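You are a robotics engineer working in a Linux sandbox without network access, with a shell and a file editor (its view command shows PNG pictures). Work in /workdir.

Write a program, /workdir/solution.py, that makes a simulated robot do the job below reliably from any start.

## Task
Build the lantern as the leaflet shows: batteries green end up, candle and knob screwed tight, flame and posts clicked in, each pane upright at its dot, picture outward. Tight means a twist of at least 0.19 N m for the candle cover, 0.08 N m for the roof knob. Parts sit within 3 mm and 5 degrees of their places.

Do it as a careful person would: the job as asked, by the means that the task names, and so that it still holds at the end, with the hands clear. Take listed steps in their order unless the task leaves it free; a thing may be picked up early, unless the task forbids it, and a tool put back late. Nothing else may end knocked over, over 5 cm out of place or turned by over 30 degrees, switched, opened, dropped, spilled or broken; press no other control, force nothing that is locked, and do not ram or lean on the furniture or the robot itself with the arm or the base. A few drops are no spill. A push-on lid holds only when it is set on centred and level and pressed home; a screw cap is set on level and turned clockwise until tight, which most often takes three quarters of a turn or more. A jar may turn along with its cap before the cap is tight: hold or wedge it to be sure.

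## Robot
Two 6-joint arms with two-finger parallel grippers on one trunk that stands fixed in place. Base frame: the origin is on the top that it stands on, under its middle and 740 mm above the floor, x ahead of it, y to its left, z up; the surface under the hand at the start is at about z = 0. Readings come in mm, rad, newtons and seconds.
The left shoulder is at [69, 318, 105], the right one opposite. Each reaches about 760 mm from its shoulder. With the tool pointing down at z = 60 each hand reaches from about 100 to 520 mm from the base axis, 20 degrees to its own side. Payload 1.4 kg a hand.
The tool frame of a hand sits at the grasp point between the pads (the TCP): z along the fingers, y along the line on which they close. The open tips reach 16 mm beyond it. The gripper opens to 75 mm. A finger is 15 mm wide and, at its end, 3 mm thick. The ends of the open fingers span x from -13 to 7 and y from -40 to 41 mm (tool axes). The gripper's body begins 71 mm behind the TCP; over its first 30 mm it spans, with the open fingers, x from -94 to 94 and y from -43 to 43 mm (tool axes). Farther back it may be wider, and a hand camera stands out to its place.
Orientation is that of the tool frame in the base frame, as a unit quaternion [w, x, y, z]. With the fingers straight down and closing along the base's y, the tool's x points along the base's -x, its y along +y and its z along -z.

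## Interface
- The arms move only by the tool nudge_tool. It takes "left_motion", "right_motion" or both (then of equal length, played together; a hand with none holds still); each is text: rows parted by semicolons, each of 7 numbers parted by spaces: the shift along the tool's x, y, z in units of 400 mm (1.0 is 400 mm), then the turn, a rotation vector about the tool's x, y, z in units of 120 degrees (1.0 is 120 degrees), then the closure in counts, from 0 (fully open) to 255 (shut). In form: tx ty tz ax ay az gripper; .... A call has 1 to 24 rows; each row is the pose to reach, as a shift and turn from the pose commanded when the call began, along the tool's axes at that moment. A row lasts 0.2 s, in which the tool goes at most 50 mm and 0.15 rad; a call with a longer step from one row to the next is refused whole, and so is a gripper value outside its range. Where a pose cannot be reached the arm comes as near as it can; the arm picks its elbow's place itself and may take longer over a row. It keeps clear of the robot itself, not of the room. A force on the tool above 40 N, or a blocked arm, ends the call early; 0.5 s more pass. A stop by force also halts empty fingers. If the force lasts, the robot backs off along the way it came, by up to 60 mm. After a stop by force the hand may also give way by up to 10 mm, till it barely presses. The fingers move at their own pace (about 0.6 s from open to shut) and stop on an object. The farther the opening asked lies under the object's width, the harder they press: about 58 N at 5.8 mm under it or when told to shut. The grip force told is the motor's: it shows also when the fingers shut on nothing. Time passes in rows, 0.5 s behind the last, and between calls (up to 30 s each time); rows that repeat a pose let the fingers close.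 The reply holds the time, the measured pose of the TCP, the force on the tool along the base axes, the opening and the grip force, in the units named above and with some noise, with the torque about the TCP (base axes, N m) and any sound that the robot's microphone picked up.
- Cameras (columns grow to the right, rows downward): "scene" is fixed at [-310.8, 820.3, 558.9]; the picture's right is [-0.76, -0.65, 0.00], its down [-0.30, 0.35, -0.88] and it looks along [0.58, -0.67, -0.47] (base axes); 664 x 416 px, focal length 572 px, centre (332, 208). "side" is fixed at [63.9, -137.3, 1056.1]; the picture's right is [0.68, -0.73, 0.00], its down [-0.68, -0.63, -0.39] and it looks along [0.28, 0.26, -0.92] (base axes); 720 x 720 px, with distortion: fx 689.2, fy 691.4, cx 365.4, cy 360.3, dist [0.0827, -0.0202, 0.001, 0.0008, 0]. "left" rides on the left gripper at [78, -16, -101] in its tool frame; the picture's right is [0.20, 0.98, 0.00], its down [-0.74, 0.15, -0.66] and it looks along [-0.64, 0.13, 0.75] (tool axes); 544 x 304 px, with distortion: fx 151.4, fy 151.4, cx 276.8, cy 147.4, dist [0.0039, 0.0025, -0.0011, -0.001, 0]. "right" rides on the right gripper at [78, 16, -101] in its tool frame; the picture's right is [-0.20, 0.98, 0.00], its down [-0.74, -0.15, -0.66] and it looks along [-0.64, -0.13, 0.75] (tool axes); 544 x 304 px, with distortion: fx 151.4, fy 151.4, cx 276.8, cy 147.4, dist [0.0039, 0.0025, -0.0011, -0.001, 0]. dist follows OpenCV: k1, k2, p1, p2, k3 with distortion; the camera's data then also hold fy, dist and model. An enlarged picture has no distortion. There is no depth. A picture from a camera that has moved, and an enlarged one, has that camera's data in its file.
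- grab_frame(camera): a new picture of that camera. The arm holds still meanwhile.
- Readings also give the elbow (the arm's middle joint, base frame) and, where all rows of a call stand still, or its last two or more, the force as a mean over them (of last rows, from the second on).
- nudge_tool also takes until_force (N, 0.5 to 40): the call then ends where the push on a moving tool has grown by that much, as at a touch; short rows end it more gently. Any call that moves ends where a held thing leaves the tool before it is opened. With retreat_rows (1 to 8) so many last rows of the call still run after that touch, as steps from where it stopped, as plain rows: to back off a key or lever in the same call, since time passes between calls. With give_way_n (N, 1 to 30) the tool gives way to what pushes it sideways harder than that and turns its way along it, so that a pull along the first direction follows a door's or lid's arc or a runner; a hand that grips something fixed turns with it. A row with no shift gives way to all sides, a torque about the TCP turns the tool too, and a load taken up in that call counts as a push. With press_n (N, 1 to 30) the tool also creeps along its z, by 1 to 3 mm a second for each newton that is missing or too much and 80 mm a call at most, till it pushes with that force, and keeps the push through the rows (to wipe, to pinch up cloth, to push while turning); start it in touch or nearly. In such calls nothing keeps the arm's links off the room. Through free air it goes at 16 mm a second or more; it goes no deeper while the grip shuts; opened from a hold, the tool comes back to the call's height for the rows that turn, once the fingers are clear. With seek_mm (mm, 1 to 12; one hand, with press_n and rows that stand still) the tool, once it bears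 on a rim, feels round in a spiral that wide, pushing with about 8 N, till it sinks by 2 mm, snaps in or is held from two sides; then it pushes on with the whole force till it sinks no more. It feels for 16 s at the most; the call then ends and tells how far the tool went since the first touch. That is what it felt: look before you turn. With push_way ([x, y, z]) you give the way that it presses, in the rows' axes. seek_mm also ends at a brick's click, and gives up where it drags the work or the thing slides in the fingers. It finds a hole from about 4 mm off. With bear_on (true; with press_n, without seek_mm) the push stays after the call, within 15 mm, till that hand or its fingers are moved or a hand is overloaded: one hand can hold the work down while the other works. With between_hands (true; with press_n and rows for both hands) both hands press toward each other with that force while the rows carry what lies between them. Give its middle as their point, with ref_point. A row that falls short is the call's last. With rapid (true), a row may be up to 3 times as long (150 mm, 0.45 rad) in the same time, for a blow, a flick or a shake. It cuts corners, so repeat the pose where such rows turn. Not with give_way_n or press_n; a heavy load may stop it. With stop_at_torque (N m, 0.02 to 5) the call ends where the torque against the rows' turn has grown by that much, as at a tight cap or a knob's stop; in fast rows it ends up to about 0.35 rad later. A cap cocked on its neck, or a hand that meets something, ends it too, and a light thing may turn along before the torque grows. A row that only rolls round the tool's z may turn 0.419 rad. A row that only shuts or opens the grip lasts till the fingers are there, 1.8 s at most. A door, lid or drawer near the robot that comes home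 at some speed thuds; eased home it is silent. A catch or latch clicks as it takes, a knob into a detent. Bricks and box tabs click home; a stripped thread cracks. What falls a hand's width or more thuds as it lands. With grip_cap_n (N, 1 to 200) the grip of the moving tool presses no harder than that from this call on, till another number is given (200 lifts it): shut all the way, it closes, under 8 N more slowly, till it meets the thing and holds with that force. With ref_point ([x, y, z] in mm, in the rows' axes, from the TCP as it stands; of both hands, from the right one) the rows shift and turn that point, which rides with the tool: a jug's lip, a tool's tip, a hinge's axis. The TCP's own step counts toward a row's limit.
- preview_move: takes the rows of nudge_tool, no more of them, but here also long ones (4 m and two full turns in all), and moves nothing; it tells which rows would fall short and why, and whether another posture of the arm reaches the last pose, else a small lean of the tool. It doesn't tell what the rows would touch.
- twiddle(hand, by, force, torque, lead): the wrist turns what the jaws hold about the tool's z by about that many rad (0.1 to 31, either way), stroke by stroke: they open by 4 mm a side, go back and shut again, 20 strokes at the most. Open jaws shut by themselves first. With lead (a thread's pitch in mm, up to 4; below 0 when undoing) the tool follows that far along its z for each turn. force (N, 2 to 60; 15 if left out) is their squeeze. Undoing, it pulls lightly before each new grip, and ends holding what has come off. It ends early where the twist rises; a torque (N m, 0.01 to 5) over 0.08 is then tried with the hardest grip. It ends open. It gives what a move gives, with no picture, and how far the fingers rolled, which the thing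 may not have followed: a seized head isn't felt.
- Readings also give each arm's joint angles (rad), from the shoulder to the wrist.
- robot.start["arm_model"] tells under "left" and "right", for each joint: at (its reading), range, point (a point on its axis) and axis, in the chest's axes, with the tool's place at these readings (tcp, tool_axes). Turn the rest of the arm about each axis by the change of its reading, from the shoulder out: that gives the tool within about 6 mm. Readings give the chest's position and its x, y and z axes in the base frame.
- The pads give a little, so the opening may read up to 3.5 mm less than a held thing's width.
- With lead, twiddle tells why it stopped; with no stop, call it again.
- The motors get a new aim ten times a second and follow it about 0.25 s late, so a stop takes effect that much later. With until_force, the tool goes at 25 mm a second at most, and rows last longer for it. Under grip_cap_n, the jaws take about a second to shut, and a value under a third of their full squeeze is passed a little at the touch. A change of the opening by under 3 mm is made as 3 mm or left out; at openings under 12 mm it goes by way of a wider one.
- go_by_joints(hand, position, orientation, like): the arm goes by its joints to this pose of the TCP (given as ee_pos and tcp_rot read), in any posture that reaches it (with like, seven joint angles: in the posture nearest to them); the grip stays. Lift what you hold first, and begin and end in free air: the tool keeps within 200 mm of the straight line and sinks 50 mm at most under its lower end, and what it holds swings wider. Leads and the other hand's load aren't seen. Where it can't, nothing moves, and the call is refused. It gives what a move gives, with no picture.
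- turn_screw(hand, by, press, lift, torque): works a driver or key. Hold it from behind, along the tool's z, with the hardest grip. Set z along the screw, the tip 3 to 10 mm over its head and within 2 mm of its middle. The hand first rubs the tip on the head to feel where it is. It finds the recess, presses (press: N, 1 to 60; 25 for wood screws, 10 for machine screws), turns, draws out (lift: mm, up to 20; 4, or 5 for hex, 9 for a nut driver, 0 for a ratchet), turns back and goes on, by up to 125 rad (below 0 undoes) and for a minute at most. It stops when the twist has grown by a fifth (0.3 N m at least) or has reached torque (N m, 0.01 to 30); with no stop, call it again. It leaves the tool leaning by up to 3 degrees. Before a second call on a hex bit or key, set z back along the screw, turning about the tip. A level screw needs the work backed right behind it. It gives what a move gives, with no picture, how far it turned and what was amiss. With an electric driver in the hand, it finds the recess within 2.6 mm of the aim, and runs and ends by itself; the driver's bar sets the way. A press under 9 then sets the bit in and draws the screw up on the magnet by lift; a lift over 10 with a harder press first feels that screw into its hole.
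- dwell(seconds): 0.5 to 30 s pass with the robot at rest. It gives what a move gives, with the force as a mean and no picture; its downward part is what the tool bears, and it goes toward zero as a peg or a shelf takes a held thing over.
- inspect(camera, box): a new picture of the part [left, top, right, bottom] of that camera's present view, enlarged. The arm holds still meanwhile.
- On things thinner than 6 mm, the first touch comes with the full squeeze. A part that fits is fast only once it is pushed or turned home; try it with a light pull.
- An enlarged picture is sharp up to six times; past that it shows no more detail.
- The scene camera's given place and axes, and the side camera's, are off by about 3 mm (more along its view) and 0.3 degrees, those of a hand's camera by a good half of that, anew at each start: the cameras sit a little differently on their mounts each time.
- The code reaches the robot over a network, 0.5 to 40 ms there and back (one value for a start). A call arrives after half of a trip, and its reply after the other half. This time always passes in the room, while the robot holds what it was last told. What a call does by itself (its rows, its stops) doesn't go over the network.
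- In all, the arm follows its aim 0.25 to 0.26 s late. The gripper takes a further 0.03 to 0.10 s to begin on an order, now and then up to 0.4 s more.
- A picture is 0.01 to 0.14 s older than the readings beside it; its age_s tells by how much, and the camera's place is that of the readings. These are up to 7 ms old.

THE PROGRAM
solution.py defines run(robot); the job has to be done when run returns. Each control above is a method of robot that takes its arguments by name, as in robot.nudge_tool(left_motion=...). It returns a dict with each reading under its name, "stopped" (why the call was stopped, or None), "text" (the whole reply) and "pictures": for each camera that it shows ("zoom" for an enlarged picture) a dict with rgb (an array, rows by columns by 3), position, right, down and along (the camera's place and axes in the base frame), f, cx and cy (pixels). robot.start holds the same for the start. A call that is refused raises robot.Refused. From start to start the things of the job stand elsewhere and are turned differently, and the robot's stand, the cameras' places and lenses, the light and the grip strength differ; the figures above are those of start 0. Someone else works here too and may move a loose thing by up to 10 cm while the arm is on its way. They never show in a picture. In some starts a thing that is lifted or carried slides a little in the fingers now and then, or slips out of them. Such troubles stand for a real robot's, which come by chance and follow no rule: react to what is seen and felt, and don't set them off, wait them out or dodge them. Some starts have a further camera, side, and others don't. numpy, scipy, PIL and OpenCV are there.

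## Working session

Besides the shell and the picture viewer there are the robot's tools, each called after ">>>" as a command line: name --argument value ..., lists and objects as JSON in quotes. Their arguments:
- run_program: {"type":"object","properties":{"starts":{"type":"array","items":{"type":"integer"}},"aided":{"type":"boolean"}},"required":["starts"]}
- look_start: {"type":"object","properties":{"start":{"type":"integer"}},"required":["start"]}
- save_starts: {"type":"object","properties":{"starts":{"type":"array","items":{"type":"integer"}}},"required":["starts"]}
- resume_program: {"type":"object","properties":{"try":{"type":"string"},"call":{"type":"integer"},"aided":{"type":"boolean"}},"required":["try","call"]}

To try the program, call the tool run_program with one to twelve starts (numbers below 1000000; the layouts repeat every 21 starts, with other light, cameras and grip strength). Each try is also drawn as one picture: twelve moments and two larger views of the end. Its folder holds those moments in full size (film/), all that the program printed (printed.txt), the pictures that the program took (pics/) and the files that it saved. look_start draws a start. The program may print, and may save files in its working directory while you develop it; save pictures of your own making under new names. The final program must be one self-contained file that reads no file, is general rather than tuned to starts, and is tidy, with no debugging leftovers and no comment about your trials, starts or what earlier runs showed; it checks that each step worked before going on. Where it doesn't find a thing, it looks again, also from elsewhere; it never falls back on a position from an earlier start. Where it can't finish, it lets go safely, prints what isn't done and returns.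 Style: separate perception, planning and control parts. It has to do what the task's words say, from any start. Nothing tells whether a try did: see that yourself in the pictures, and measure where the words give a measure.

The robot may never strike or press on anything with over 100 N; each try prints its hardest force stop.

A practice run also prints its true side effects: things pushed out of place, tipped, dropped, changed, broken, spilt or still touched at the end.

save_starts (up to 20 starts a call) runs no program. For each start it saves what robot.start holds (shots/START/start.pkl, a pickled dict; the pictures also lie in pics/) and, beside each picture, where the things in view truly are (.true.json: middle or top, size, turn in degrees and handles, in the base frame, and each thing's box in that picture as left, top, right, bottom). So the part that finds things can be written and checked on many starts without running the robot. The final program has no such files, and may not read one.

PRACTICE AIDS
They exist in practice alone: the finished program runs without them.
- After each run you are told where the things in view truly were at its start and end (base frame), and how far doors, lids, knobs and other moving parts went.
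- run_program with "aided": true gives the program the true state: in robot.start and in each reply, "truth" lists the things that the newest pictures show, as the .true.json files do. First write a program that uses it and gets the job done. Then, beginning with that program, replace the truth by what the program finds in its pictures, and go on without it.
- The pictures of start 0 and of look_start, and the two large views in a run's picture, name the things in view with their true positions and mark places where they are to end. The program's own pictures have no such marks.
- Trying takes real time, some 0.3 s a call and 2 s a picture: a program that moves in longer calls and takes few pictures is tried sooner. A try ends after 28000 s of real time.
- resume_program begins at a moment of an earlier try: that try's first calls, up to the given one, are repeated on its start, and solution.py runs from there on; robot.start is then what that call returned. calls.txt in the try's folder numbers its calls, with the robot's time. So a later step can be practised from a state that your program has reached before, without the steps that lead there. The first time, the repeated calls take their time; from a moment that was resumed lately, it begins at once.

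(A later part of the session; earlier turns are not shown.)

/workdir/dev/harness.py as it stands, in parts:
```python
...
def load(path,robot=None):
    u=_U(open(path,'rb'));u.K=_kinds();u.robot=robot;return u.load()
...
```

```bash
cd /workdir && cat dev/exp_job.py dev/aided.py dev/exp_survey.py dev/harness.py dev/tf.py dev/build.sh dev/ed.py dev/lg dev/lt
```

```text
import sys;sys.path.insert(0,'/workdir/dev')
from aided import *
def resync(robot,b,eyes,base):
    eyes.whole('scene');t=next(t for t in robot.truth if t['name']=='lantern base');T=scene.truth_pose(t)[1];d,a=gap_between(T,b.frame(base))
    if d>6 or a>.06: log('RESYNC',d,a);b.put(base,T,spreads(4,.1,.002,.03))
def run(robot):
    robot=harness.Wrap(robot);harness.SAVE['views']=True
    st=harness.resumed(robot)
    if st is None:
        st=setup(robot);checkpoint(st,'setup')
    b,eyes,arms,th=st;base=th[BASE][0];w=Worker(b,eyes,arms);resync(robot,b,eyes,base)
    if not hasattr(arms,'sag'): arms.sag={h:np.zeros(6) for h in HANDS}
    arms.clicks=0
    if th.get('n')==15: b.put(th[ROOF][0],b.frame(th[FRAME][0])@shift(0,0,1.5)@turn_z(yaw_of(th[ROOF][0].local)),spreads(.7,1,.004,.01),th[FRAME][0]);eyes.whole('scene');log([t for t in robot.truth if 'roof' in t['name']])
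    for t in b.things:
        if t.kind.name.endswith('pane'): t.kind=next(k for k in PANES.values() if k.name==t.kind.name)
    if 'area' not in th:
        P=np.array([b.frame(t)[:3,3] for t in b.things]);th['area']=Solid(np.vstack([P*vec(1,1,0)+vec(0,0,z) for z in(-9,9)]))
    area=th['area'];posts=th[POST];cover=th[COVER][0];frame=th[FRAME][0];roof=th[ROOF][0]
    def fit(things,seat):
        things=[t for t in things if t.parent is None]
        for _ in range(4):
            t0=time.process_time()
            (c,h,g),t=min(((plan_transfer(b,t,seat),t) for t in things),key=lambda p:p[0][0]);log('plan',t.kind.name,c,h,np.degrees(math.acos(-g[2,2])),g[:3,3])
            if c>2.5:
                handles=[p for p in posts if p.parent is base] or [p for p in [cover] if p.parent is base]
                L=plan_lantern(b,base,t,seat,area) if handles else (np.inf,)
                S=plan_stopover(b,t,seat,area) if t.kind is not POST and t.kind not in PANES.values() else (np.inf,)
                log('lantern',L[0],'stopover',S[0],'cpu',time.process_time()-t0)
                if L[0]<min(c,S[0]+1): log(L[1]);w.slide(base,handles,L[1]);checkpoint(st,'slid');continue
                if S[0]+1<c: log(S[1:]);w.pick(t,S[1],S[2]);w.set_down(t,S[3]);checkpoint(st,'stopover');continue
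            assert np.isfinite(c)
            w.pick(t,h,g);log('inhand',twist_of(t.local@g))
            w.insert(t,seat);log('DONE',t.kind.name,seat.fast,w.offset(t,seat));assert seat.fast
            b.put(t,seat.place(b),spreads(.25,.25,.004,.004),seat.parent);th['n']=th.get('n',0)+1;checkpoint(st,t.kind.name);return
    steps=[(th[BATTERY],Seat(base,shift(x*CELL_PITCH,0,24),(14,),[base])) for x in(0,-1,1)]
    steps+=[([cover],Seat(base,shift(0,0,24),(51,14),[base],twist=.38)),(th[FLAME],Seat(cover,shift(0,0,55),(7,),[cover,base],clicks=True))]
    steps+=[(posts,Seat(base,shift(48*x,48*y,24),(12,),[base],clicks=True)) for x,y in CORNERS]
    steps+=[(th[PANES[c]],Seat(base,turn_z(k*math.pi/2)@shift(0,-48,24),(110,),[base]+posts)) for k,c in enumerate(SIDES)]
    steps+=[([frame],Seat(base,shift(0,0,134),(7,),[base]+posts)),([roof],Seat(frame,shift(0,0,1.5),(6.5,),[frame,base])),(th[KNOB],Seat(roof,shift(0,0,60),(9.7,),[roof],twist=.16))]
    for things,seat in steps[th.get('n',0):]: fit(things,seat)
import time,sys;sys.path.insert(0,'/workdir/dev')
from lib import *
import lib,harness,scene
from harness import log,checkpoint
class S: pass
lib.FIXTURES.append(Solid(np.vstack([box_corners((550,900),(-900,900),(0,)),box_corners((640,900),(-900,900),(330,))])))
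def setup(robot):
    b=Belief(robot.start);eyes=Eyes(robot,b);arms=Arms(robot,b)
    for h in HANDS:
        arms.anchor(h);q=b.posture(h);arms.follow(h,[q-vec(0,.5,0,0,0,0),REST])
    T={}
    for c in('scene','side'):
        v=eyes.whole(c);T.update({(t['name'],tuple(t['centre'])):t for t in robot.truth})
    th=scene.fill(b,T.values())
    th[KNOB]=[b.add(KNOB,standing(320,-143),spreads(3,.1,.002,.01))];th[BAR]=[b.add(BAR,standing(263,-88,0,-1.585),spreads(3,.1,.002,.02))]
    def grey(name):
        lens=eyes.lenses[name];v=eyes.whole(name);g=np.array([[x,y,0.] for x in range(60,540,10) for y in range(-400,400,10)]);px=v.project(apply(inverse(eyes.eye(name)),g))[eyes.sees(name,g)]
        lens.grey=np.log(np.median(sample(v.rgb,px),0)+8);log(name,np.exp(lens.grey)-8,len(px))
    grey('scene');grey('side');done=set()
    base=th[BASE][0];big=[base]+th[ROOF]+th[FRAME]+th[COVER]
    for c in('scene','side'):
        for t in big: eyes.look([c],[t],apply(b.frame(t),t.kind.corners))
    def visit(h,t,things,az,el,d):
        P=apply(b.frame(t),t.kind.middle);want=d*vec(math.cos(az)*math.cos(el),math.sin(az)*math.cos(el),math.sin(el))
        q=viewpoint(eyes,h,[P],lambda o:(np.linalg.norm(o-want,axis=1)/60)**2,Room(b,h),ignore=[t],margin=45)
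        arms.go(h,q,margin=45)
        if h not in done: grey(h);done.add(h)
        for u in things: eyes.look([h],[u],apply(b.frame(u),u.kind.corners),margin=12+3*b.doubt(u,b.cameras[h],P)[:3].max())
    for h in HANDS:
        s=SIDE[h]
        for k,(az,el,d) in enumerate(((2.2*s,1.0,330),(1.2*s,1.1,300),(2*s,.7,300))):
            visit(h,base,[base],az,el,d)
            F=b.frame(h)
            if k<2: eyes.study(eyes.close_up(h,apply(F,box_corners((-20,7),(-55,55),(-30,16))),5),b.fingers[h].values(),False)
        if h=='right':
            for az,el,d in((-2.2,.9,200),(3.1,.5,200),(-1.3,.4,180)): visit(h,th[KNOB][0],th[KNOB],az,el,d)
            for az,el,d in((-2.2,.5,200),(3.1,.4,200)): visit(h,th[FRAME][0],th[FRAME],az,el,d)
        arms.go(h,REST)
    return b,eyes,arms,th

import sys;sys.path.insert(0,'/workdir/dev')
from aided import *
import pickle
def run(robot):
    robot=harness.Wrap(robot);b=Belief(robot.start);eyes=Eyes(robot,b);arms=Arms(robot,b);D=[];T={}
    lib.FIXTURES.append(Solid(np.vstack([box_corners((130,900),(-900,900),(0,170))])))
    for h in HANDS:
        arms.anchor(h);q=b.posture(h);arms.follow(h,[q-vec(0,.5,0,0,0,0),REST])
    def shot(c):
        v=eyes.panorama(c);v.rgb=cv2.imencode('.png',v.rgb.astype(np.uint8))[1];D.append((c,{k:x for k,x in arms.reply.items() if k not in('pictures','truth')},v))
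        T.update({(t['name'],tuple(t['centre'])):t for t in robot.truth or []})
    for c in eyes.lenses:
        if c not in HANDS: shot(c)
    for h in HANDS:
        for q in SURVEY:
            s=SIDE[h];arms.go(h,q*vec(s,1,1,1,s,s),margin=40);shot(h)
        arms.go(h,REST)
    pickle.dump((robot.start,D,list(T.values())),open('survey.pkl','wb'))
"""dev: logging wrappers, checkpoints"""
import os,pickle,time,sys,copy
import numpy as np,cv2
import lib
from draw import draw
np.set_printoptions(precision=2,suppress=True,linewidth=220)
LOG=open('log.txt','a');T0=time.time()
def log(*a):
    print(*a,file=LOG);LOG.flush()
class Wrap:
    calls=0;sim=0
    def __init__(s,r,n=0): s.r=r;s.start=r.start;s.Refused=r.Refused;Wrap.calls=n;s.truth=None
    def __getattr__(s,name):
        f=getattr(s.r,name)
        def g(**k):
            Wrap.calls+=1
            out=f(**k)
            if out.get('truth'): s.truth=out['truth']
            if 'time_s' in out: Wrap.sim=out['time_s']
            if name not in('inspect','grab_frame'):
                h=k.get('hand') or ('left' if 'left_motion' in k else 'right');rows=k.get(h+'_motion','').count(';')+1
                txt=' | '.join(l for l in out['text'].split('\n') if l.strip() and not l.startswith(('stops so far','left_','right_','time_s','chest','left joints','right joints')))
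                log(f"  c{Wrap.calls} t{Wrap.sim:.1f} {name} {h} rows{rows}",{a:b for a,b in k.items() if a not in('left_motion','right_motion','hand','position','orientation')} or '','pos',out[h+'_ee_pos'],'F',out[h+'_force'],'M',out[h+'_ft_torque'],'w',out[h+'_width'],out[h+'_grip_force'],'STOP '+out['stopped'] if out['stopped'] else '',txt[:400])
            return out
        return g
lib.trace=lambda *a:log('    ',*[np.array(x) if isinstance(x,tuple) else x for x in a])
KEEP=[];SAVE={'views':False,'pics':True}
_fit=lib.Eyes.fit;_study=lib.Eyes.study;N=[0];FITS=[]
def fit(self,view,things):
    f,K=_fit(self,view,things);FITS.append((f,list(things)));return f,K
def study(self,view,things,*a,**k):
    FITS.clear();out=_study(self,view,things,*a,**k)
    if FITS:
        N[0]+=1;f,th=FITS[-1];name=f'{Wrap.calls:04d}_{N[0]:03d}'
        log(f'  v{name} {view.camera} f{view.focal[0]:.0f}',' '.join(f'{t.kind.name}:{s:.2f}' for t,s in out.items()),'n',FITS[0][0].counts,'chi %.1f'%(f.x@f.x))
        if SAVE['pics']:
            os.makedirs('dbg',exist_ok=True);ims=[draw(g,1.3)[0] for g in([FITS[0][0]])];cv2.imwrite(f'dbg/{name}.jpg',ims[0])
        if SAVE['views']:
            os.makedirs('views',exist_ok=True);f,th=FITS[0];v=copy.copy(view);v.rgb=v.rgb.astype(np.uint8)
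            pickle.dump((v,[(t.kind.name,T,s,c,sc) for t,T,s,c,sc in zip(th,f.places(f.x),f.support,f.counts,f.screens(f.x))]),open(f'views/{name}.pkl','wb'))
    return out
lib.Eyes.fit=fit;lib.Eyes.study=study

# ---- checkpoints
import io
def _kinds():
    K={k.name:k for k in vars(lib).values() if isinstance(k,lib.Kind)};K.update({k.name:k for k in lib.PANES.values()})
    K.update({f'finger{s}':k for s,k in lib.FINGER_KINDS.items()});return K
class _P(pickle.Pickler):
    def persistent_id(s,o):
        if isinstance(o,lib.Kind): return next(n for n,k in s.K.items() if k is o)
        if isinstance(o,Wrap): return '#robot'
class _U(pickle.Unpickler):
    def persistent_load(s,n): return s.robot if n=='#robot' else s.K[n]
def checkpoint(state,label):
    os.makedirs('cp',exist_ok=True)
    with open(f'cp/{Wrap.calls}.pkl','wb') as f:
        p=_P(f);p.K=_kinds();p.dump(state)
    log(f'=== CP {Wrap.calls} t{Wrap.sim:.0f} real{time.time()-T0:.0f} cpu{time.process_time():.0f} {label}')
def load(path,robot=None):
    u=_U(open(path,'rb'));u.K=_kinds();u.robot=robot;return u.load()
def resumed(robot):
    """state from dev/resume.txt ('run call') if this is a resumed try"""
    if robot.start.get('time_s',1)==0: return None
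    run,call=open('/workdir/dev/resume.txt').read().split()[:2];Wrap.calls=int(call)
    log('RESUMED',run,call);return load(f'/workdir/runs/{run}/cp/{call}.pkl',robot)
_play=lib.Arms.play
def play(self,hand,aims,*a,**k):
    out=_play(self,hand,aims,*a,**k);F=lib.arm_foot(hand)
    LAG.append((hand,self.aim[hand]-self.belief.q[hand]));return out
LAG=[];lib.Arms.play=play
"""offline survey test: tf.py [-v] [-n (no side)] starts..."""
import sys,pickle,glob,time
sys.path.insert(0,'/workdir/dev')
from lib import *
import lib,scene
from draw import draw
np.set_printoptions(precision=0,suppress=True,linewidth=200)
V='-v' in sys.argv;NS='-n' in sys.argv;kinds=[a[1:] for a in sys.argv if a[0]=='+']
lib.trace=(lambda *a:print('   ',*a) if not kinds or any(k in a[1] for k in kinds) else 0) if V else (lambda *a:0)
def one(s):
    st,D,T=pickle.load(open(sorted(glob.glob(f'/workdir/runs/*_start{s}/survey.pkl'))[-1],'rb'))
    b=Belief(st);eyes=Eyes(scene.Fake(st),b);f=Finder(b,eyes);t0=time.process_time();done=None
    for k,(c,r,v) in enumerate(D):
        if c=='side' and NS: continue
        v.rgb=cv2.imdecode(v.rgb,1).astype(np.float32);v.trimmed(.022);b.read(r)
        if V: print('view',k,c)
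        f.scan(v,QUARRIES if c in HANDS else (BASE,ROOF,FRAME,COVER))
        if done is None and not f.missing(): done=k
        if V:
            im=v.rgb[:,:,::-1].astype(np.uint8).copy()
            for t in b.things:
                tr=Trace(v,t.kind.shape,inverse(eyes.eye(c))@b.frame(t),[],(np.zeros((0,3)),np.zeros(0)))
                for p in tr.pixels: cv2.circle(im,tuple(p.round().astype(int)),2,(0,255,0) if f.sure(t) else (0,0,255),-1)
            cv2.imwrite(f'/workdir/view/f{k}.jpg',im)
    msg=[];worst=0
    for kind,q in QUARRIES.items():
        L=f.all_of(kind);tr=[scene.truth_pose(t)[1] for t in T if scene.KINDS.get(t['name']) is kind]
        best=L[:q.count]
        if len(best)<q.count or not all(f.sure(t) for t in best): msg.append(f'UNSURE {kind.name} {[round(float(f.merit(t)),2) for t in L]}')
        for t in L[q.count:]:
            if f.merit(t)>.3: msg.append(f'extra {kind.name} {f.merit(t):.2f}/{f.merit(best[-1]):.2f} {b.frame(t)[:3,3]}')
        for t in best:
            F=b.frame(t)
            if not tr:
                if kind is KNOB or V: msg.append(f'{kind.name} {F[:3,3]} {f.merit(t):.1f}')
                continue
            d,R=min(((norm(apply(F,kind.middle)-apply(R,kind.middle)),R) for R in tr),key=lambda p:p[0])
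            a=abs(wrap(yaw_of(F)-yaw_of(R),2*math.pi/kind.folds)) if kind.folds else math.acos(np.clip(F[:3,2]@R[:3,2],-1,1))
            worst=max(worst,d)
            if d>8 or a>.2: msg.append(f'WRONG {kind.name} d{d:.0f} a{a:.2f} m{f.merit(t):.2f} {F[:3,3]}')
    print(s,'L',s%21,'done@',done,f'cpu{time.process_time()-t0:.0f} worst{worst:.1f}','; '.join(msg),flush=True)
    return b,eyes,f
if __name__=='__main__':
    S=[int(a) for a in sys.argv[1:] if a.isdigit()] or [105,1]+list(range(107,126))
    if len(S)>1:
        import multiprocessing as mp
        def go(s): one(s)
        with mp.Pool(2) as p: p.map(go,S,1)
    else: one(S[0])
#!/bin/bash
cd /workdir; cat src/*.py > dev/lib.py
def sub(p,a,b,n=1):
    p='/workdir/'+p;s=open(p).read();assert a in s,(p,a);open(p,'w').write(s.replace(a,b,n))
def between(p,a,b,new):
    """replace from the start of a up to (not including) b; b=None: to the end"""
    p='/workdir/'+p;s=open(p).read();i=s.index(a);j=len(s) if b is None else s.index(b,i+1);open(p,'w').write(s[:i]+new+s[j:])
#!/bin/bash
# last run's log
d=$(ls -d /workdir/runs/* | tail -1); sed 's/  */ /g; s/nudge_tool //' $d/log.txt | cut -c1-${1:-230}
#!/bin/bash
# traces only of a run (default last): lt [run] [width]
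d=${1:-$(ls -d /workdir/runs/* | tail -1)}; [ -d "$d" ] || d=$(ls -d /workdir/runs/$1* | tail -1)
grep -v '^  [cv][0-9]' $d/log.txt | sed 's/  */ /g' | cut -c1-${2:-150} | awk '/^ (aim|down|lower|push|screw|tighten)/{printf "%s",$0;n=1;next}{if(n)print "";n=0;print}END{print ""}'
```

View /workdir/start0/pics/000_side.png

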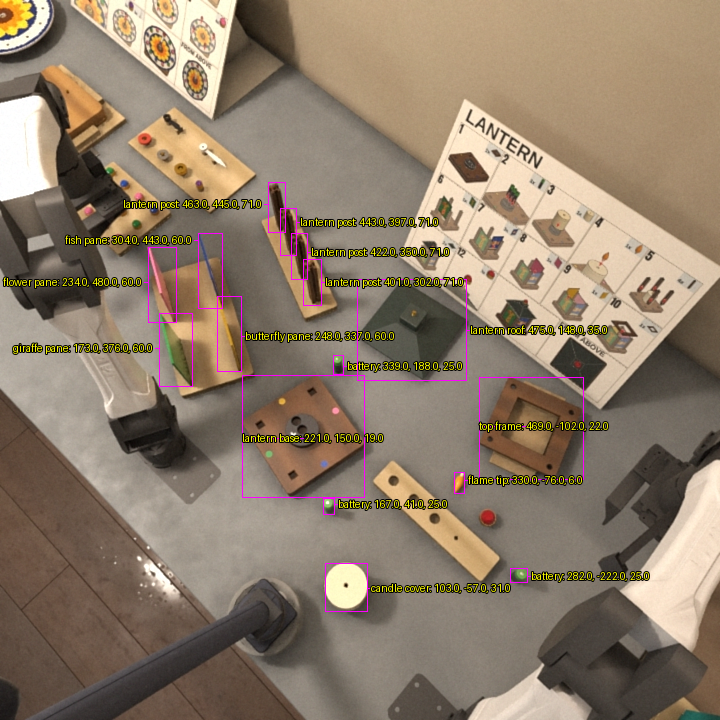

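```bash
cd /workdir && cat dev/scene.py dev/draw.py; ls runs | tail -30; ls shots | tr '\n' ' '; bash dev/build.sh; OMP_NUM_THREADS=1 timeout 500 python3 dev/tf.py -n 2>&1 | cut -c1-420
```

```text
"""dev: fill a belief from truth."""
import json,pickle
from lib import *
def load_start(s):
    st=pickle.load(open(f'/workdir/shots/{s}/start.pkl','rb'));T={}
    for c in ('side','scene','left','right'):
        try:
            for t in json.load(open(f'/workdir/shots/{s}/pics/000_{c}.true.json'))['things']: T[(t['name'],tuple(t['centre']))]=t
        except Exception: pass
    st['truth']=list(T.values());return st
KINDS={'lantern base':BASE,'battery':BATTERY,'candle cover':COVER,'flame tip':FLAME,'lantern post':POST,'top frame':FRAME,'lantern roof':ROOF,**{k.name:k for k in PANES.values()}}
def truth_pose(t):
    k=KINDS[t['name']];x,y,z=t['centre'];a=t['yaw']*DEG;z0=t['foot_top_z'][0]
    if k is FLAME and t['tilt']>45: return k,shift(x,y,6.4)@turn_z(a)@turn_y(-89*DEG)@shift(0,0,-17)
    if k is POST: z0=z0-POST.low[2]
    return k,standing(x,y,z0,a)
def fill(b,truth):
    out={}
    for t in truth:
        if t['name'] not in KINDS: continue
        k,T=truth_pose(t);loose=k is POST or k in PANES.values()
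        out.setdefault(k,[]).append(b.add(k,T,spreads(1.5 if loose else .5,.7 if loose else .1,.04 if loose else .002,.015)))
    if POST in out:
        ps=[b.frame(p) for p in out[POST]];c=np.mean([p[:3,3] for p in ps],0);d=ps[-1][:3,3]-ps[0][:3,3]
        out[POST_RACK]=[b.add(POST_RACK,standing(c[0],c[1],0,math.atan2(d[1],d[0])),spreads(2,.1,.002,.02))]
    ps=[b.frame(out[k][0]) for k in PANES.values() if k in out]
    if len(ps)==4:
        c=np.mean([p[:3,3] for p in ps],0);out[PANE_RACK]=[b.add(PANE_RACK,standing(c[0],c[1],0,yaw_of(ps[0])),spreads(2,.1,.002,.02))]
    return out
class Fake:
    def __init__(s,st): s.start=st
import cv2,numpy as np
def draw(fit,scale=1.5,gamma=0.75):
    ims={}
    for t in fit.traces:
        v=t.view
        if id(v) not in ims:
            im=(255*(np.clip(v.rgb[:,:,::-1],0,255)/255)**gamma).astype(np.uint8);ims[id(v)]=cv2.resize(im,None,fx=scale,fy=scale,interpolation=cv2.INTER_CUBIC)
        im=ims[id(v)];met=getattr(t,'met',np.zeros(t.count,bool))
        for p,m in zip(t.pixels,met):
            cv2.circle(im,tuple(((p+.5)*scale*8-4).astype(int)),10,(0,255,0) if m else (0,0,255),-1,cv2.LINE_AA,3)
    return list(ims.values())
016_start0
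017_start0
018_start0
019_start0
020_start0
021_start0
022_start1
023_start105
023_start107
023_start108
023_start109
023_start110
023_start111
023_start112
023_start113
023_start114
023_start115
024_start116
024_start117
024_start118
024_start119
024_start120
024_start121
024_start122
024_start123
024_start124
024_start125
025_start0
026_start0
027_start0
0 1 10 11 12 13 14 15 16 17 18 19 2 20 21 22 23 24 25 26 27 28 29 3 30 31 32 33 34 35 36 37 38 4 5 6 7 8 9 1 L 1 done@ None cpu12 worst14.4 UNSURE giraffe pane [0.66]; WRONG giraffe pane d14 a3.05 m0.66 [296. 362.   5.]; WRONG fish pane d10 a3.14 m1.00 [388. 473.   5.]; UNSURE battery [1.13, 0.59, 0.14]; knob [ 285. -266.    0.] 1.0; extra bar 1.21/2.04 [513. 410.   0.]
105 L 0 done@ None cpu13 worst11.2 WRONG base d9 a0.01 m2.38 [227. 143.   0.]; WRONG roof d10 a0.01 m1.68 [482. 141.   0.]; WRONG top frame d9 a0.01 m2.95 [ 475. -108.   18.]; WRONG candle cover d9 a0.00 m1.94 [109. -63.   0.]; WRONG giraffe pane d8 a0.00 m0.63 [182. 371.   3.]; WRONG fish pane d11 a3.12 m0.79 [313. 438.   4.]; WRONG butterfly pane d10 a0.00 m0.70 [253. 333.   1.]; WRONG post d11 a0.01 m1.68 [409. 29
107 L 2 done@ None cpu12 worst46.8 WRONG base d10 a0.02 m3.20 [256. 167.  -0.]; WRONG roof d11 a0.00 m2.59 [449.  58.   0.]; WRONG top frame d12 a0.01 m2.71 [ 463. -170.   18.]; WRONG candle cover d12 a0.00 m2.29 [133. -56.   0.]; WRONG giraffe pane d11 a0.01 m1.07 [277. 370.   7.]; UNSURE fish pane [0.33, 0.22]; WRONG fish pane d47 a0.01 m0.33 [372. 429.   5.]; WRONG flower pane d9 a0.01 m0.64 [288. 487.   7.]; WRON
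108 L 3 done@ None cpu11 worst12.9 WRONG base d9 a0.01 m1.85 [267. 207.   0.]; WRONG roof d9 a0.01 m1.74 [470. 105.  -0.]; WRONG top frame d12 a0.01 m2.86 [ 450. -121.   18.]; WRONG candle cover d10 a0.00 m2.75 [348.  53.  -0.]; UNSURE giraffe pane [0.31]; WRONG giraffe pane d6 a2.80 m0.31 [265. 365.   5.]; UNSURE fish pane [0.23]; WRONG fish pane d9 a3.13 m0.23 [286. 513.   5.]; WRONG battery d11 a0.00 m1.02 [190.  
110 L 5 done@ None cpu10 worst18.1 UNSURE giraffe pane [0.38]; WRONG fish pane d18 a3.14 m0.62 [357. 523.   6.]; WRONG butterfly pane d11 a0.01 m1.52 [357. 397.   6.]; UNSURE knob [0.42]; knob [235.  41.   0.] 0.4; extra bar 1.21/1.37 [487. 443.  -0.]
109 L 4 done@ None cpu21 worst13.1 UNSURE base [0.3]; UNSURE giraffe pane [0.63]; WRONG giraffe pane d8 a0.01 m0.63 [281.  78.   5.]; UNSURE fish pane [0.44]; WRONG fish pane d12 a0.01 m0.44 [347. 214.   6.]; WRONG butterfly pane d8 a0.01 m2.07 [360.  93.   7.]; WRONG post d12 a0.01 m1.59 [517. 244.  16.]; WRONG post d11 a0.03 m1.49 [495. 195.  16.]; WRONG post d10 a0.40 m1.30 [476. 147.  16.]; WRONG post d13 a0.01 m
111 L 6 done@ None cpu12 worst5.5 UNSURE giraffe pane [0.31]; UNSURE flower pane [0.5]; knob [219. -56.   0.] 1.0; extra bar 0.79/0.94 [472. 383.  -0.]
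112 L 7 done@ None cpu10 worst11.1 WRONG giraffe pane d8 a0.00 m2.07 [292. 386.   4.]; WRONG fish pane d11 a3.14 m0.59 [397. 505.   6.]; WRONG flower pane d9 a0.00 m0.86 [312. 505.   4.]; WRONG butterfly pane d9 a0.01 m1.26 [374. 380.   5.]; WRONG post d8 a0.01 m1.97 [484. 355.  18.]; WRONG post d9 a0.01 m1.79 [475. 511.  17.]; WRONG post d9 a0.02 m1.71 [478. 459.  17.]; WRONG post d9 a0.01 m1.40 [481. 407.  18.]; UN
113 L 8 done@ None cpu17 worst22.6 UNSURE giraffe pane [0.25]; UNSURE fish pane [0.49]; UNSURE flower pane [0.4]; UNSURE post [0.99, 0.42, 0.39, 0.16, 0.14, 0.12, 0.11]; WRONG post d9 a0.04 m0.42 [494.  26.  22.]; WRONG post d23 a0.30 m0.16 [518. 125.  22.]; knob [ 176. -488.    0.] 1.2
114 L 9 done@ None cpu16 worst4.0 UNSURE battery [1.52, 0.98, 0.72]; knob [ 163. -412.    0.] 1.1; extra bar 1.14/1.97 [284.  94.   0.]
115 L 10 done@ None cpu15 worst4.8 UNSURE fish pane [0.58]; UNSURE flower pane [0.12]; UNSURE post [1.82, 1.39, 1.31, 0.49]; WRONG post d4 a0.39 m0.49 [430. 142.  16.]; knob [ 245. -401.    0.] 1.3; extra bar 0.44/2.25 [448. 218.   0.]
116 L 11 done@ None cpu13 worst18.3 UNSURE giraffe pane [0.25, 0.16]; WRONG giraffe pane d18 a2.90 m0.25 [282. 367.   5.]; UNSURE fish pane [0.14]; WRONG fish pane d6 a3.13 m0.14 [305. 501.   5.]; knob [ 190. -120.    0.] 0.8; extra bar 0.53/1.42 [483. 297.  -0.]
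117 L 12 done@ None cpu15 worst22.4 WRONG base d16 a0.01 m1.74 [241. 106.   0.]; WRONG roof d19 a0.01 m1.35 [488.  39.  -0.]; WRONG top frame d16 a0.02 m2.89 [ 453. -202.   18.]; WRONG candle cover d14 a0.00 m1.34 [ 132. -115.    0.]; WRONG giraffe pane d18 a0.01 m1.89 [209. 278.   4.]; WRONG fish pane d18 a3.13 m0.57 [284. 402.   4.]; WRONG flower pane d17 a0.03 m0.72 [205. 400.   6.]; WRONG butterfly pane d18 a0.01
118 L 13 done@ None cpu12 worst23.7 WRONG base d11 a0.02 m1.21 [246. 210.   0.]; WRONG roof d11 a0.02 m2.29 [421. 120.   0.]; WRONG top frame d9 a0.01 m2.50 [378. -95.  18.]; WRONG candle cover d9 a0.00 m1.62 [113.  71.   0.]; UNSURE giraffe pane [0.25]; WRONG giraffe pane d24 a2.84 m0.25 [281. 388.   5.]; UNSURE fish pane [0.15]; WRONG fish pane d14 a3.12 m0.15 [288. 537.   4.]; UNSURE flower pane [0.41]; WRONG flow
119 L 14 done@ None cpu13 worst33.3 WRONG base d19 a0.02 m1.05 [244. 174.   0.]; WRONG roof d19 a0.03 m0.72 [435. 156.  -0.]; WRONG top frame d12 a0.02 m2.64 [ 410. -133.   18.]; WRONG candle cover d15 a0.00 m1.95 [335.  16.  -0.]; WRONG giraffe pane d25 a0.02 m1.45 [221. 350.   4.]; UNSURE fish pane [0.38]; WRONG fish pane d29 a3.09 m0.38 [290. 481.   5.]; WRONG flower pane d29 a0.05 m1.19 [211. 476.   5.]; WRONG bu
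120 L 15 done@ None cpu15 worst16.1 WRONG giraffe pane d8 a3.13 m1.03 [197. 120.   6.]; UNSURE fish pane [0.19]; WRONG fish pane d16 a3.12 m0.19 [278. 252.   4.]; WRONG flower pane d12 a0.00 m1.45 [194. 244.   5.]; WRONG butterfly pane d10 a0.01 m1.11 [279. 123.   7.]; WRONG post d9 a0.01 m1.93 [479. 197.  16.]; WRONG post d8 a0.02 m1.88 [467. 147.  17.]; UNSURE battery [1.01, 0.43]; UNSURE knob [0.45]; knob [ 204. -
121 L 16 done@ None cpu10 worst8.2 UNSURE giraffe pane [0.23]; WRONG fish pane d8 a0.01 m0.93 [363. 486.   5.]; WRONG flower pane d4 a3.13 m0.83 [278. 513.   6.]; UNSURE battery [1.42, 1.08]; knob [ 239. -178.    0.] 1.5
123 L 18 done@ None cpu16 worst48.1 UNSURE giraffe pane [0.16]; WRONG giraffe pane d48 a3.13 m0.16 [327. 288.   5.]; UNSURE fish pane [0.42]; WRONG fish pane d11 a0.01 m0.42 [330. 462.   5.]; UNSURE flower pane [0.31]; WRONG flower pane d12 a0.01 m0.31 [263. 440.   4.]; WRONG butterfly pane d11 a0.01 m1.59 [380. 353.   9.]; UNSURE post [1.84, 1.52, 1.34, 0.5, 0.17]; WRONG post d11 a0.00 m1.84 [509. 294.  17.]; WRONG 
122 L 17 done@ None cpu27 worst95.6 UNSURE base []; UNSURE roof [0.32]; WRONG roof d26 a0.00 m0.32 [ 466. -295.   -0.]; UNSURE top frame [0.35, 0.35]; extra top frame 0.35/0.35 [ 449. -466.   18.]; WRONG top frame d96 a0.03 m0.35 [ 485. -377.   18.]; UNSURE candle cover [0.42]; WRONG candle cover d12 a0.00 m0.42 [ 175. -540.    0.]; WRONG giraffe pane d21 a0.01 m0.66 [241.  -5.   3.]; UNSURE fish pane [0.16]; WRONG f
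124 L 19 done@ None cpu15 worst15.4 UNSURE fish pane [0.66]; WRONG fish pane d15 a0.01 m0.66 [333. 357.   5.]; WRONG flower pane d12 a0.02 m0.55 [250. 350.   4.]; UNSURE post [1.97, 1.79, 1.04, 0.47]; WRONG post d8 a0.03 m1.97 [495. 212.  17.]; WRONG post d9 a0.02 m1.79 [465. 311.  18.]; WRONG post d8 a0.02 m1.04 [478. 261.  19.]; WRONG post d14 a0.20 m0.47 [447. 356.  16.]; knob [ 329. -365.    0.] 1.2; extra bar 0.
125 L 20 done@ None cpu13 worst23.8 UNSURE fish pane [0.11]; WRONG fish pane d24 a3.07 m0.11 [253. 496.   5.]; UNSURE butterfly pane [1.21]; WRONG butterfly pane d8 a0.01 m1.21 [301. 374.   6.]; knob [ 299. -257.    0.] 1.1; extra bar 0.47/1.50 [453. 392.   0.]; extra bar 0.39/1.50 [212. 386.   0.]
```

```bash
cd /workdir && OMP_NUM_THREADS=1 python3 dev/tf.py -n -v +base +roof +frame +cover 122 2>&1 | cut -c1-200 | awk '/hunch/{next}{print}' | head -90; python3 - <<'E'
import pickle,glob
st,D,T=pickle.load(open(sorted(glob.glob('/workdir/runs/*_start122/survey.pkl'))[-1],'rb')) if 0 else (0,0,0)
E
cd dev; python3 -c "
import sys,pickle,glob
from lib import *
st,D,T=pickle.load(open(sorted(glob.glob('/workdir/runs/*_start122/survey.pkl'))[-1],'rb'))
for t in T: print(t['name'],t['centre'],t['yaw'])
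print(st['pictures']['scene']['position'])
"
```

```text
view 0 scene
    sight candle cover 0.29 99 2.0 [375.  50.   0.]
    sight candle cover 0.21 99 0.5 [ 225. -480.    0.]
    sight candle cover 0.27 99 2.8 [400. 120.   0.]
    sight candle cover 0.23 99 1.4 [445. 250.   0.]
view 2 left
    sight base 0.15 245 2.8 [476. 108.   0.]
    sight base 0.16 171 2.0 [332. 630.   0.]
    sight base 0.17 245 2.9 [506. 168.   0.]
    sight base 0.14 246 3.3 [248. 120.   0.]
    sight roof 0.83 29 1.1 [ 494. -294.    0.]
    sight top frame 0.34 91 2.3 [308. 606.  18.]
    sight top frame 0.23 136 4.8 [494. 108.  18.]
    sight top frame 0.54 30 4.1 [ 320. -192.   18.]
    sight top frame 0.25 135 0.4 [530. 210.  18.]
    sight candle cover 0.25 54 0.9 [250. 330.   0.]
view 3 left
    sight roof 0.72 94 22.9 [ 491. -284.    0.]
    sight base 0.74 246 9.2 [ 314. -192.    0.]
    sight base 0.26 169 5.8 [ 464. -504.    0.]
    sight base 0.15 241 6.0 [ 494. -444.    0.]
    sight top frame 0.99 112 5.0 [ 470. -492.   18.]
    sight candle cover 0.15 98 0.6 [265. 340.   0.]
view 4 left
    sight base 0.19 146 4.1 [362. 654.   0.]
    sight base 0.09 230 6.2 [422. 654.   0.]
    sight candle cover 0.24 82 0.2 [335. 410.   0.]
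    sight candle cover 0.25 84 4.3 [335. 335.   0.]
    sight candle cover 0.22 84 1.7 [335. 370.   0.]
    sight candle cover 0.16 77 0.4 [305. 405.   0.]
view 5 left
    sight base 0.11 246 1.3 [368. 642.   0.]
    sight base 0.1 246 1.7 [320. 600.   0.]
    sight candle cover 0.12 81 1.3 [330. 445.   0.]
    sight candle cover 0.12 82 4.5 [290. 445.   0.]
    sight candle cover 0.14 81 0.5 [255. 445.   0.]
    sight candle cover 0.13 60 1.0 [330. 415.   0.]
view 6 left
    sight base 0.15 229 2.4 [362. 606.   0.]
    sight base 0.16 188 1.2 [494. 156.   0.]
    sight base 0.15 206 1.2 [236. 120.   0.]
    sight base 0.12 121 1.9 [512.  96.   0.]
    sight top frame 0.21 52 1.0 [476.  54.  18.]
    sight top frame 0.21 123 1.7 [236. 150.  18.]
    sight top frame 0.28 68 2.0 [506. 114.  18.]
    sight top frame 0.2 88 1.5 [446.  96.  18.]
    sight candle cover 0.21 98 0.7 [230. 170.   0.]
view 7 right
    sight roof 0.26 77 0.5 [ 480. -286.   -0.]
    sight base 0.0 210 49.2 [ 309. -201.    0.]
    sight base 0.18 101 2.2 [494. 138.   0.]
    sight base 0.14 42 0.1 [500. 198.   0.]
    sight top frame 0.31 97 0.6 [ 290. -192.   18.]
    sight top frame 0.22 77 0.8 [470. 120.  18.]
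    sight top frame 0.24 40 1.2 [476. 174.  18.]
    sight top frame 0.32 90 1.7 [272.   0.  18.]
    sight candle cover 0.39 99 6.9 [ 175. -590.    0.]
    sight candle cover 0.41 99 16.0 [ 180. -610.    0.]
    sight candle cover 0.27 99 0.9 [ 170. -565.    0.]
    sight candle cover 0.4 56 0.4 [595. -45.   0.]
view 8 right
    sight top frame 0.26 43 0.8 [ 468. -496.   18.]
    sight base 0.21 50 0.8 [ 305. -202.    0.]
    sight base 0.37 47 1.2 [ 452. -558.    0.]
    sight base 0.15 198 0.7 [248. 114.   0.]
    sight base 0.11 130 1.0 [500. 126.   0.]
    sight base 0.2 129 0.8 [290. 366.   0.]
    sight top frame 0.3 84 0.2 [506. 156.  18.]
    sight top frame 0.34 96 4.2 [296. 348.  18.]
    sight top frame 0.32 99 0.8 [236. 120.  18.]
view 9 right
    sight roof 0.34 76 7.7 [ 469. -295.   -0.]
    sight top frame 0.0 136 32.8 [ 468. -496.   18.]
    sight base 0.19 155 0.8 [ 452. -492.    0.]
    sight base 0.46 105 10.7 [ 296. -192.    0.]
    sight top frame 0.33 69 0.3 [ 284. -198.   18.]
    sight candle cover 0.79 45 0.8 [ 155. -560.    0.]
view 10 right
    sight candle cover 0.08 98 2.1 [ 154. -560.    0.]
    sight top frame 0.2 136 13.3 [ 465. -497.   18.]
    sight base 0.13 231 1.9 [ 470. -462.    0.]
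    sight top frame 0.92 131 5.6 [ 464. -468.   18.]
    sight top frame 0.88 44 2.0 [ 500. -378.   18.]
view 11 right
    sight top frame 0.0 136 30.9 [ 454. -465.   18.]
    sight roof 0.19 88 6.1 [ 465. -297.   -0.]
    sight top frame 0.31 99 3.2 [ 491. -376.   18.]
    sight candle cover 0.13 39 1.4 [ 152. -562.    0.]
    sight base 0.0 241 65.0 [ 302. -156.    0.]
    sight base 0.18 152 7.5 [ 458. -456.    0.]
lantern base [307.0, -181.0, 19.0] 178.0
battery [466.0, -164.0, 25.0] -97.0
battery [470.0, -94.0, 25.0] 32.0
battery [287.0, -67.0, 25.0] -88.0
giraffe pane [242.0, 15.0, 60.0] -66.0
fish pane [270.0, 159.0, 60.0] -66.0
flower pane [197.0, 127.0, 60.0] -66.0
butterfly pane [319.0, 50.0, 60.0] -66.0
top frame [474.0, -472.0, 22.0] -110.0
lantern roof [473.0, -270.0, 35.0] -80.0
candle cover [187.0, -542.0, 31.0] 32.0
flame tip [253.0, -580.0, 6.0] -130.0
lantern post [466.0, 217.0, 71.0] -111.0
lantern post [448.0, 168.0, 71.0] -111.0
lantern post [430.0, 119.0, 71.0] -111.0
lantern post [411.0, 71.0, 71.0] -111.0
[  -80.  -1372.3   375.9]
```

```bash
cd /workdir && OMP_NUM_THREADS=1 python3 dev/tf.py -n -v 122 2>&1 | awk '/hunch/{next} /^view/{print;next} {if($0~/sight/){q=$0; split($0,a,"["); n=split(a[1],b," "); if(b[n-2]>=0.5)print}}' | cut -c1-100 | head -80; python3 -c "
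import cv2,numpy as np
ims=[cv2.resize(cv2.imread(f'view/f{k}.jpg'),(800,450)) for k in (0,3,7,8,9,10)]
cv2.imwrite('view/m.jpg',np.vstack([np.hstack(ims[i:i+2]) for i in (0,2,4)]))"
```

```text
view 0 scene
view 2 left
    sight roof 0.83 29 1.1 [ 494. -294.    0.]
    sight top frame 0.54 30 4.1 [ 320. -192.   18.]
    sight giraffe pane 0.67 82 5.3 [245.   0.   5.]
    sight fish pane 0.74 81 2.2 [275. 145.   5.]
    sight flower pane 0.83 82 2.5 [200. 115.   5.]
    sight butterfly pane 0.96 82 2.6 [325.  35.   5.]
    sight post 0.88 71 1.1 [430. 110.  19.]
    sight post 0.77 72 2.2 [458. 204.  19.]
    sight post 0.83 73 2.2 [447. 159.  19.]
    sight post 0.82 71 2.9 [412.  61.  19.]
    sight battery 0.87 59 1.5 [ 480. -108.    0.]
    sight battery 0.88 61 5.3 [ 478. -180.    0.]
    sight battery 0.84 48 5.2 [298. -80.   0.]
    sight bar 0.88 42 6.2 [447. 138.   0.]
    sight bar 0.58 43 0.7 [265. 411.   0.]
    sight leaflet 0.57 82 9.6 [ 638. -220.    0.]
view 3 left
    sight flower pane 0.81 82 5.8 [203. 119.   6.]
    sight roof 0.72 94 22.9 [ 491. -284.    0.]
    sight giraffe pane 0.64 82 2.2 [252.  18.   5.]
    sight post 0.58 14 1.9 [408.  70.  19.]
    sight battery 0.83 61 1.3 [ 468. -167.   -0.]
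    sight battery 0.82 59 1.6 [473. -97.  -0.]
    sight battery 0.56 58 1.8 [288. -70.  -0.]
    sight base 0.74 246 9.2 [ 314. -192.    0.]
    sight top frame 0.99 112 5.0 [ 470. -492.   18.]
    sight flame 0.63 29 2.1 [592. 511.   6.]
    sight bar 0.67 31 0.6 [335. 404.   0.]
    sight bar 0.64 34 1.0 [265. 411.   0.]
    sight leaflet 0.77 61 11.8 [ 568. -206.    0.]
view 4 left
    sight flame 0.6 47 2.3 [588. 509.   6.]
    sight flame 0.56 45 1.2 [585. 598.   5.]
    sight flame 0.55 49 2.3 [598. 583.   6.]
    sight bar 0.52 54 1.5 [419. 635.   0.]
    sight leaflet 0.62 42 4.4 [554. 424.   0.]
view 5 left
    sight leaflet 0.55 25 3.3 [555. 438.   0.]
view 6 left
    sight flower pane 0.62 50 4.5 [197. 118.   5.]
    sight butterfly pane 0.86 28 0.6 [323.  36.   4.]
    sight bar 0.59 40 10.3 [445. 133.   0.]
    sight post 0.5 29 1.1 [430. 106.  18.]
    sight fish pane 0.73 73 2.3 [275. 155.   5.]
    sight post 0.59 25 1.6 [492. 190.  19.]
    sight post 0.5 71 0.3 [447. 236.  19.]
    sight flame 0.58 20 1.9 [302.  75.   6.]
view 7 right
    sight butterfly pane 0.94 82 9.0 [324.  33.   3.]
    sight bar 0.69 23 0.8 [447. 128.   0.]
    sight giraffe pane 0.62 56 7.7 [250.  -0.   4.]
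    sight post 0.52 64 2.9 [433. 103.  18.]
    sight post 0.74 47 1.3 [461. 176.  19.]
    sight post 0.52 63 0.5 [ 293. -146.   19.]
    sight battery 0.54 61 0.1 [ 455. -125.    0.]
    sight flame 0.89 46 1.7 [ 232. -658.    6.]
view 8 right
    sight flower pane 0.67 82 6.8 [199. 108.   5.]
    sight butterfly pane 0.96 52 3.0 [324.  28.   2.]
    sight bar 0.75 38 8.6 [444. 125.   0.]
    sight giraffe pane 0.52 76 0.7 [246.  -4.   4.]
    sight post 0.96 50 1.0 [482. 194.  19.]
    sight post 0.57 63 2.9 [174. 124.  19.]
    sight post 0.92 46 1.1 [426.  44.  19.]
    sight post 0.52 64 2.5 [170. 138.  19.]
view 9 right
    sight leaflet 0.84 32 2.5 [ 576. -219.   -0.]
    sight candle cover 0.79 45 0.8 [ 155. -560.    0.]
    sight knob 0.71 42 0.5 [ 260. -435.   17.]
view 10 right
    sight top frame 0.92 131 5.6 [ 464. -468.   18.]
    sight top frame 0.88 44 2.0 [ 500. -378.   18.]
    sight flame 0.96 47 2.5 [ 215. -576.    6.]
    sight knob 0.71 37 0.5 [ 269. -402.   17.]
view 11 right
    sight leaflet 0.62 27 12.6 [ 573. -222.    0.]
    sight candle cover 0.84 66 4.2 [ 175. -535.    0.]
    sight post 0.57 61 2.8 [ 416. -506.   19.]
```

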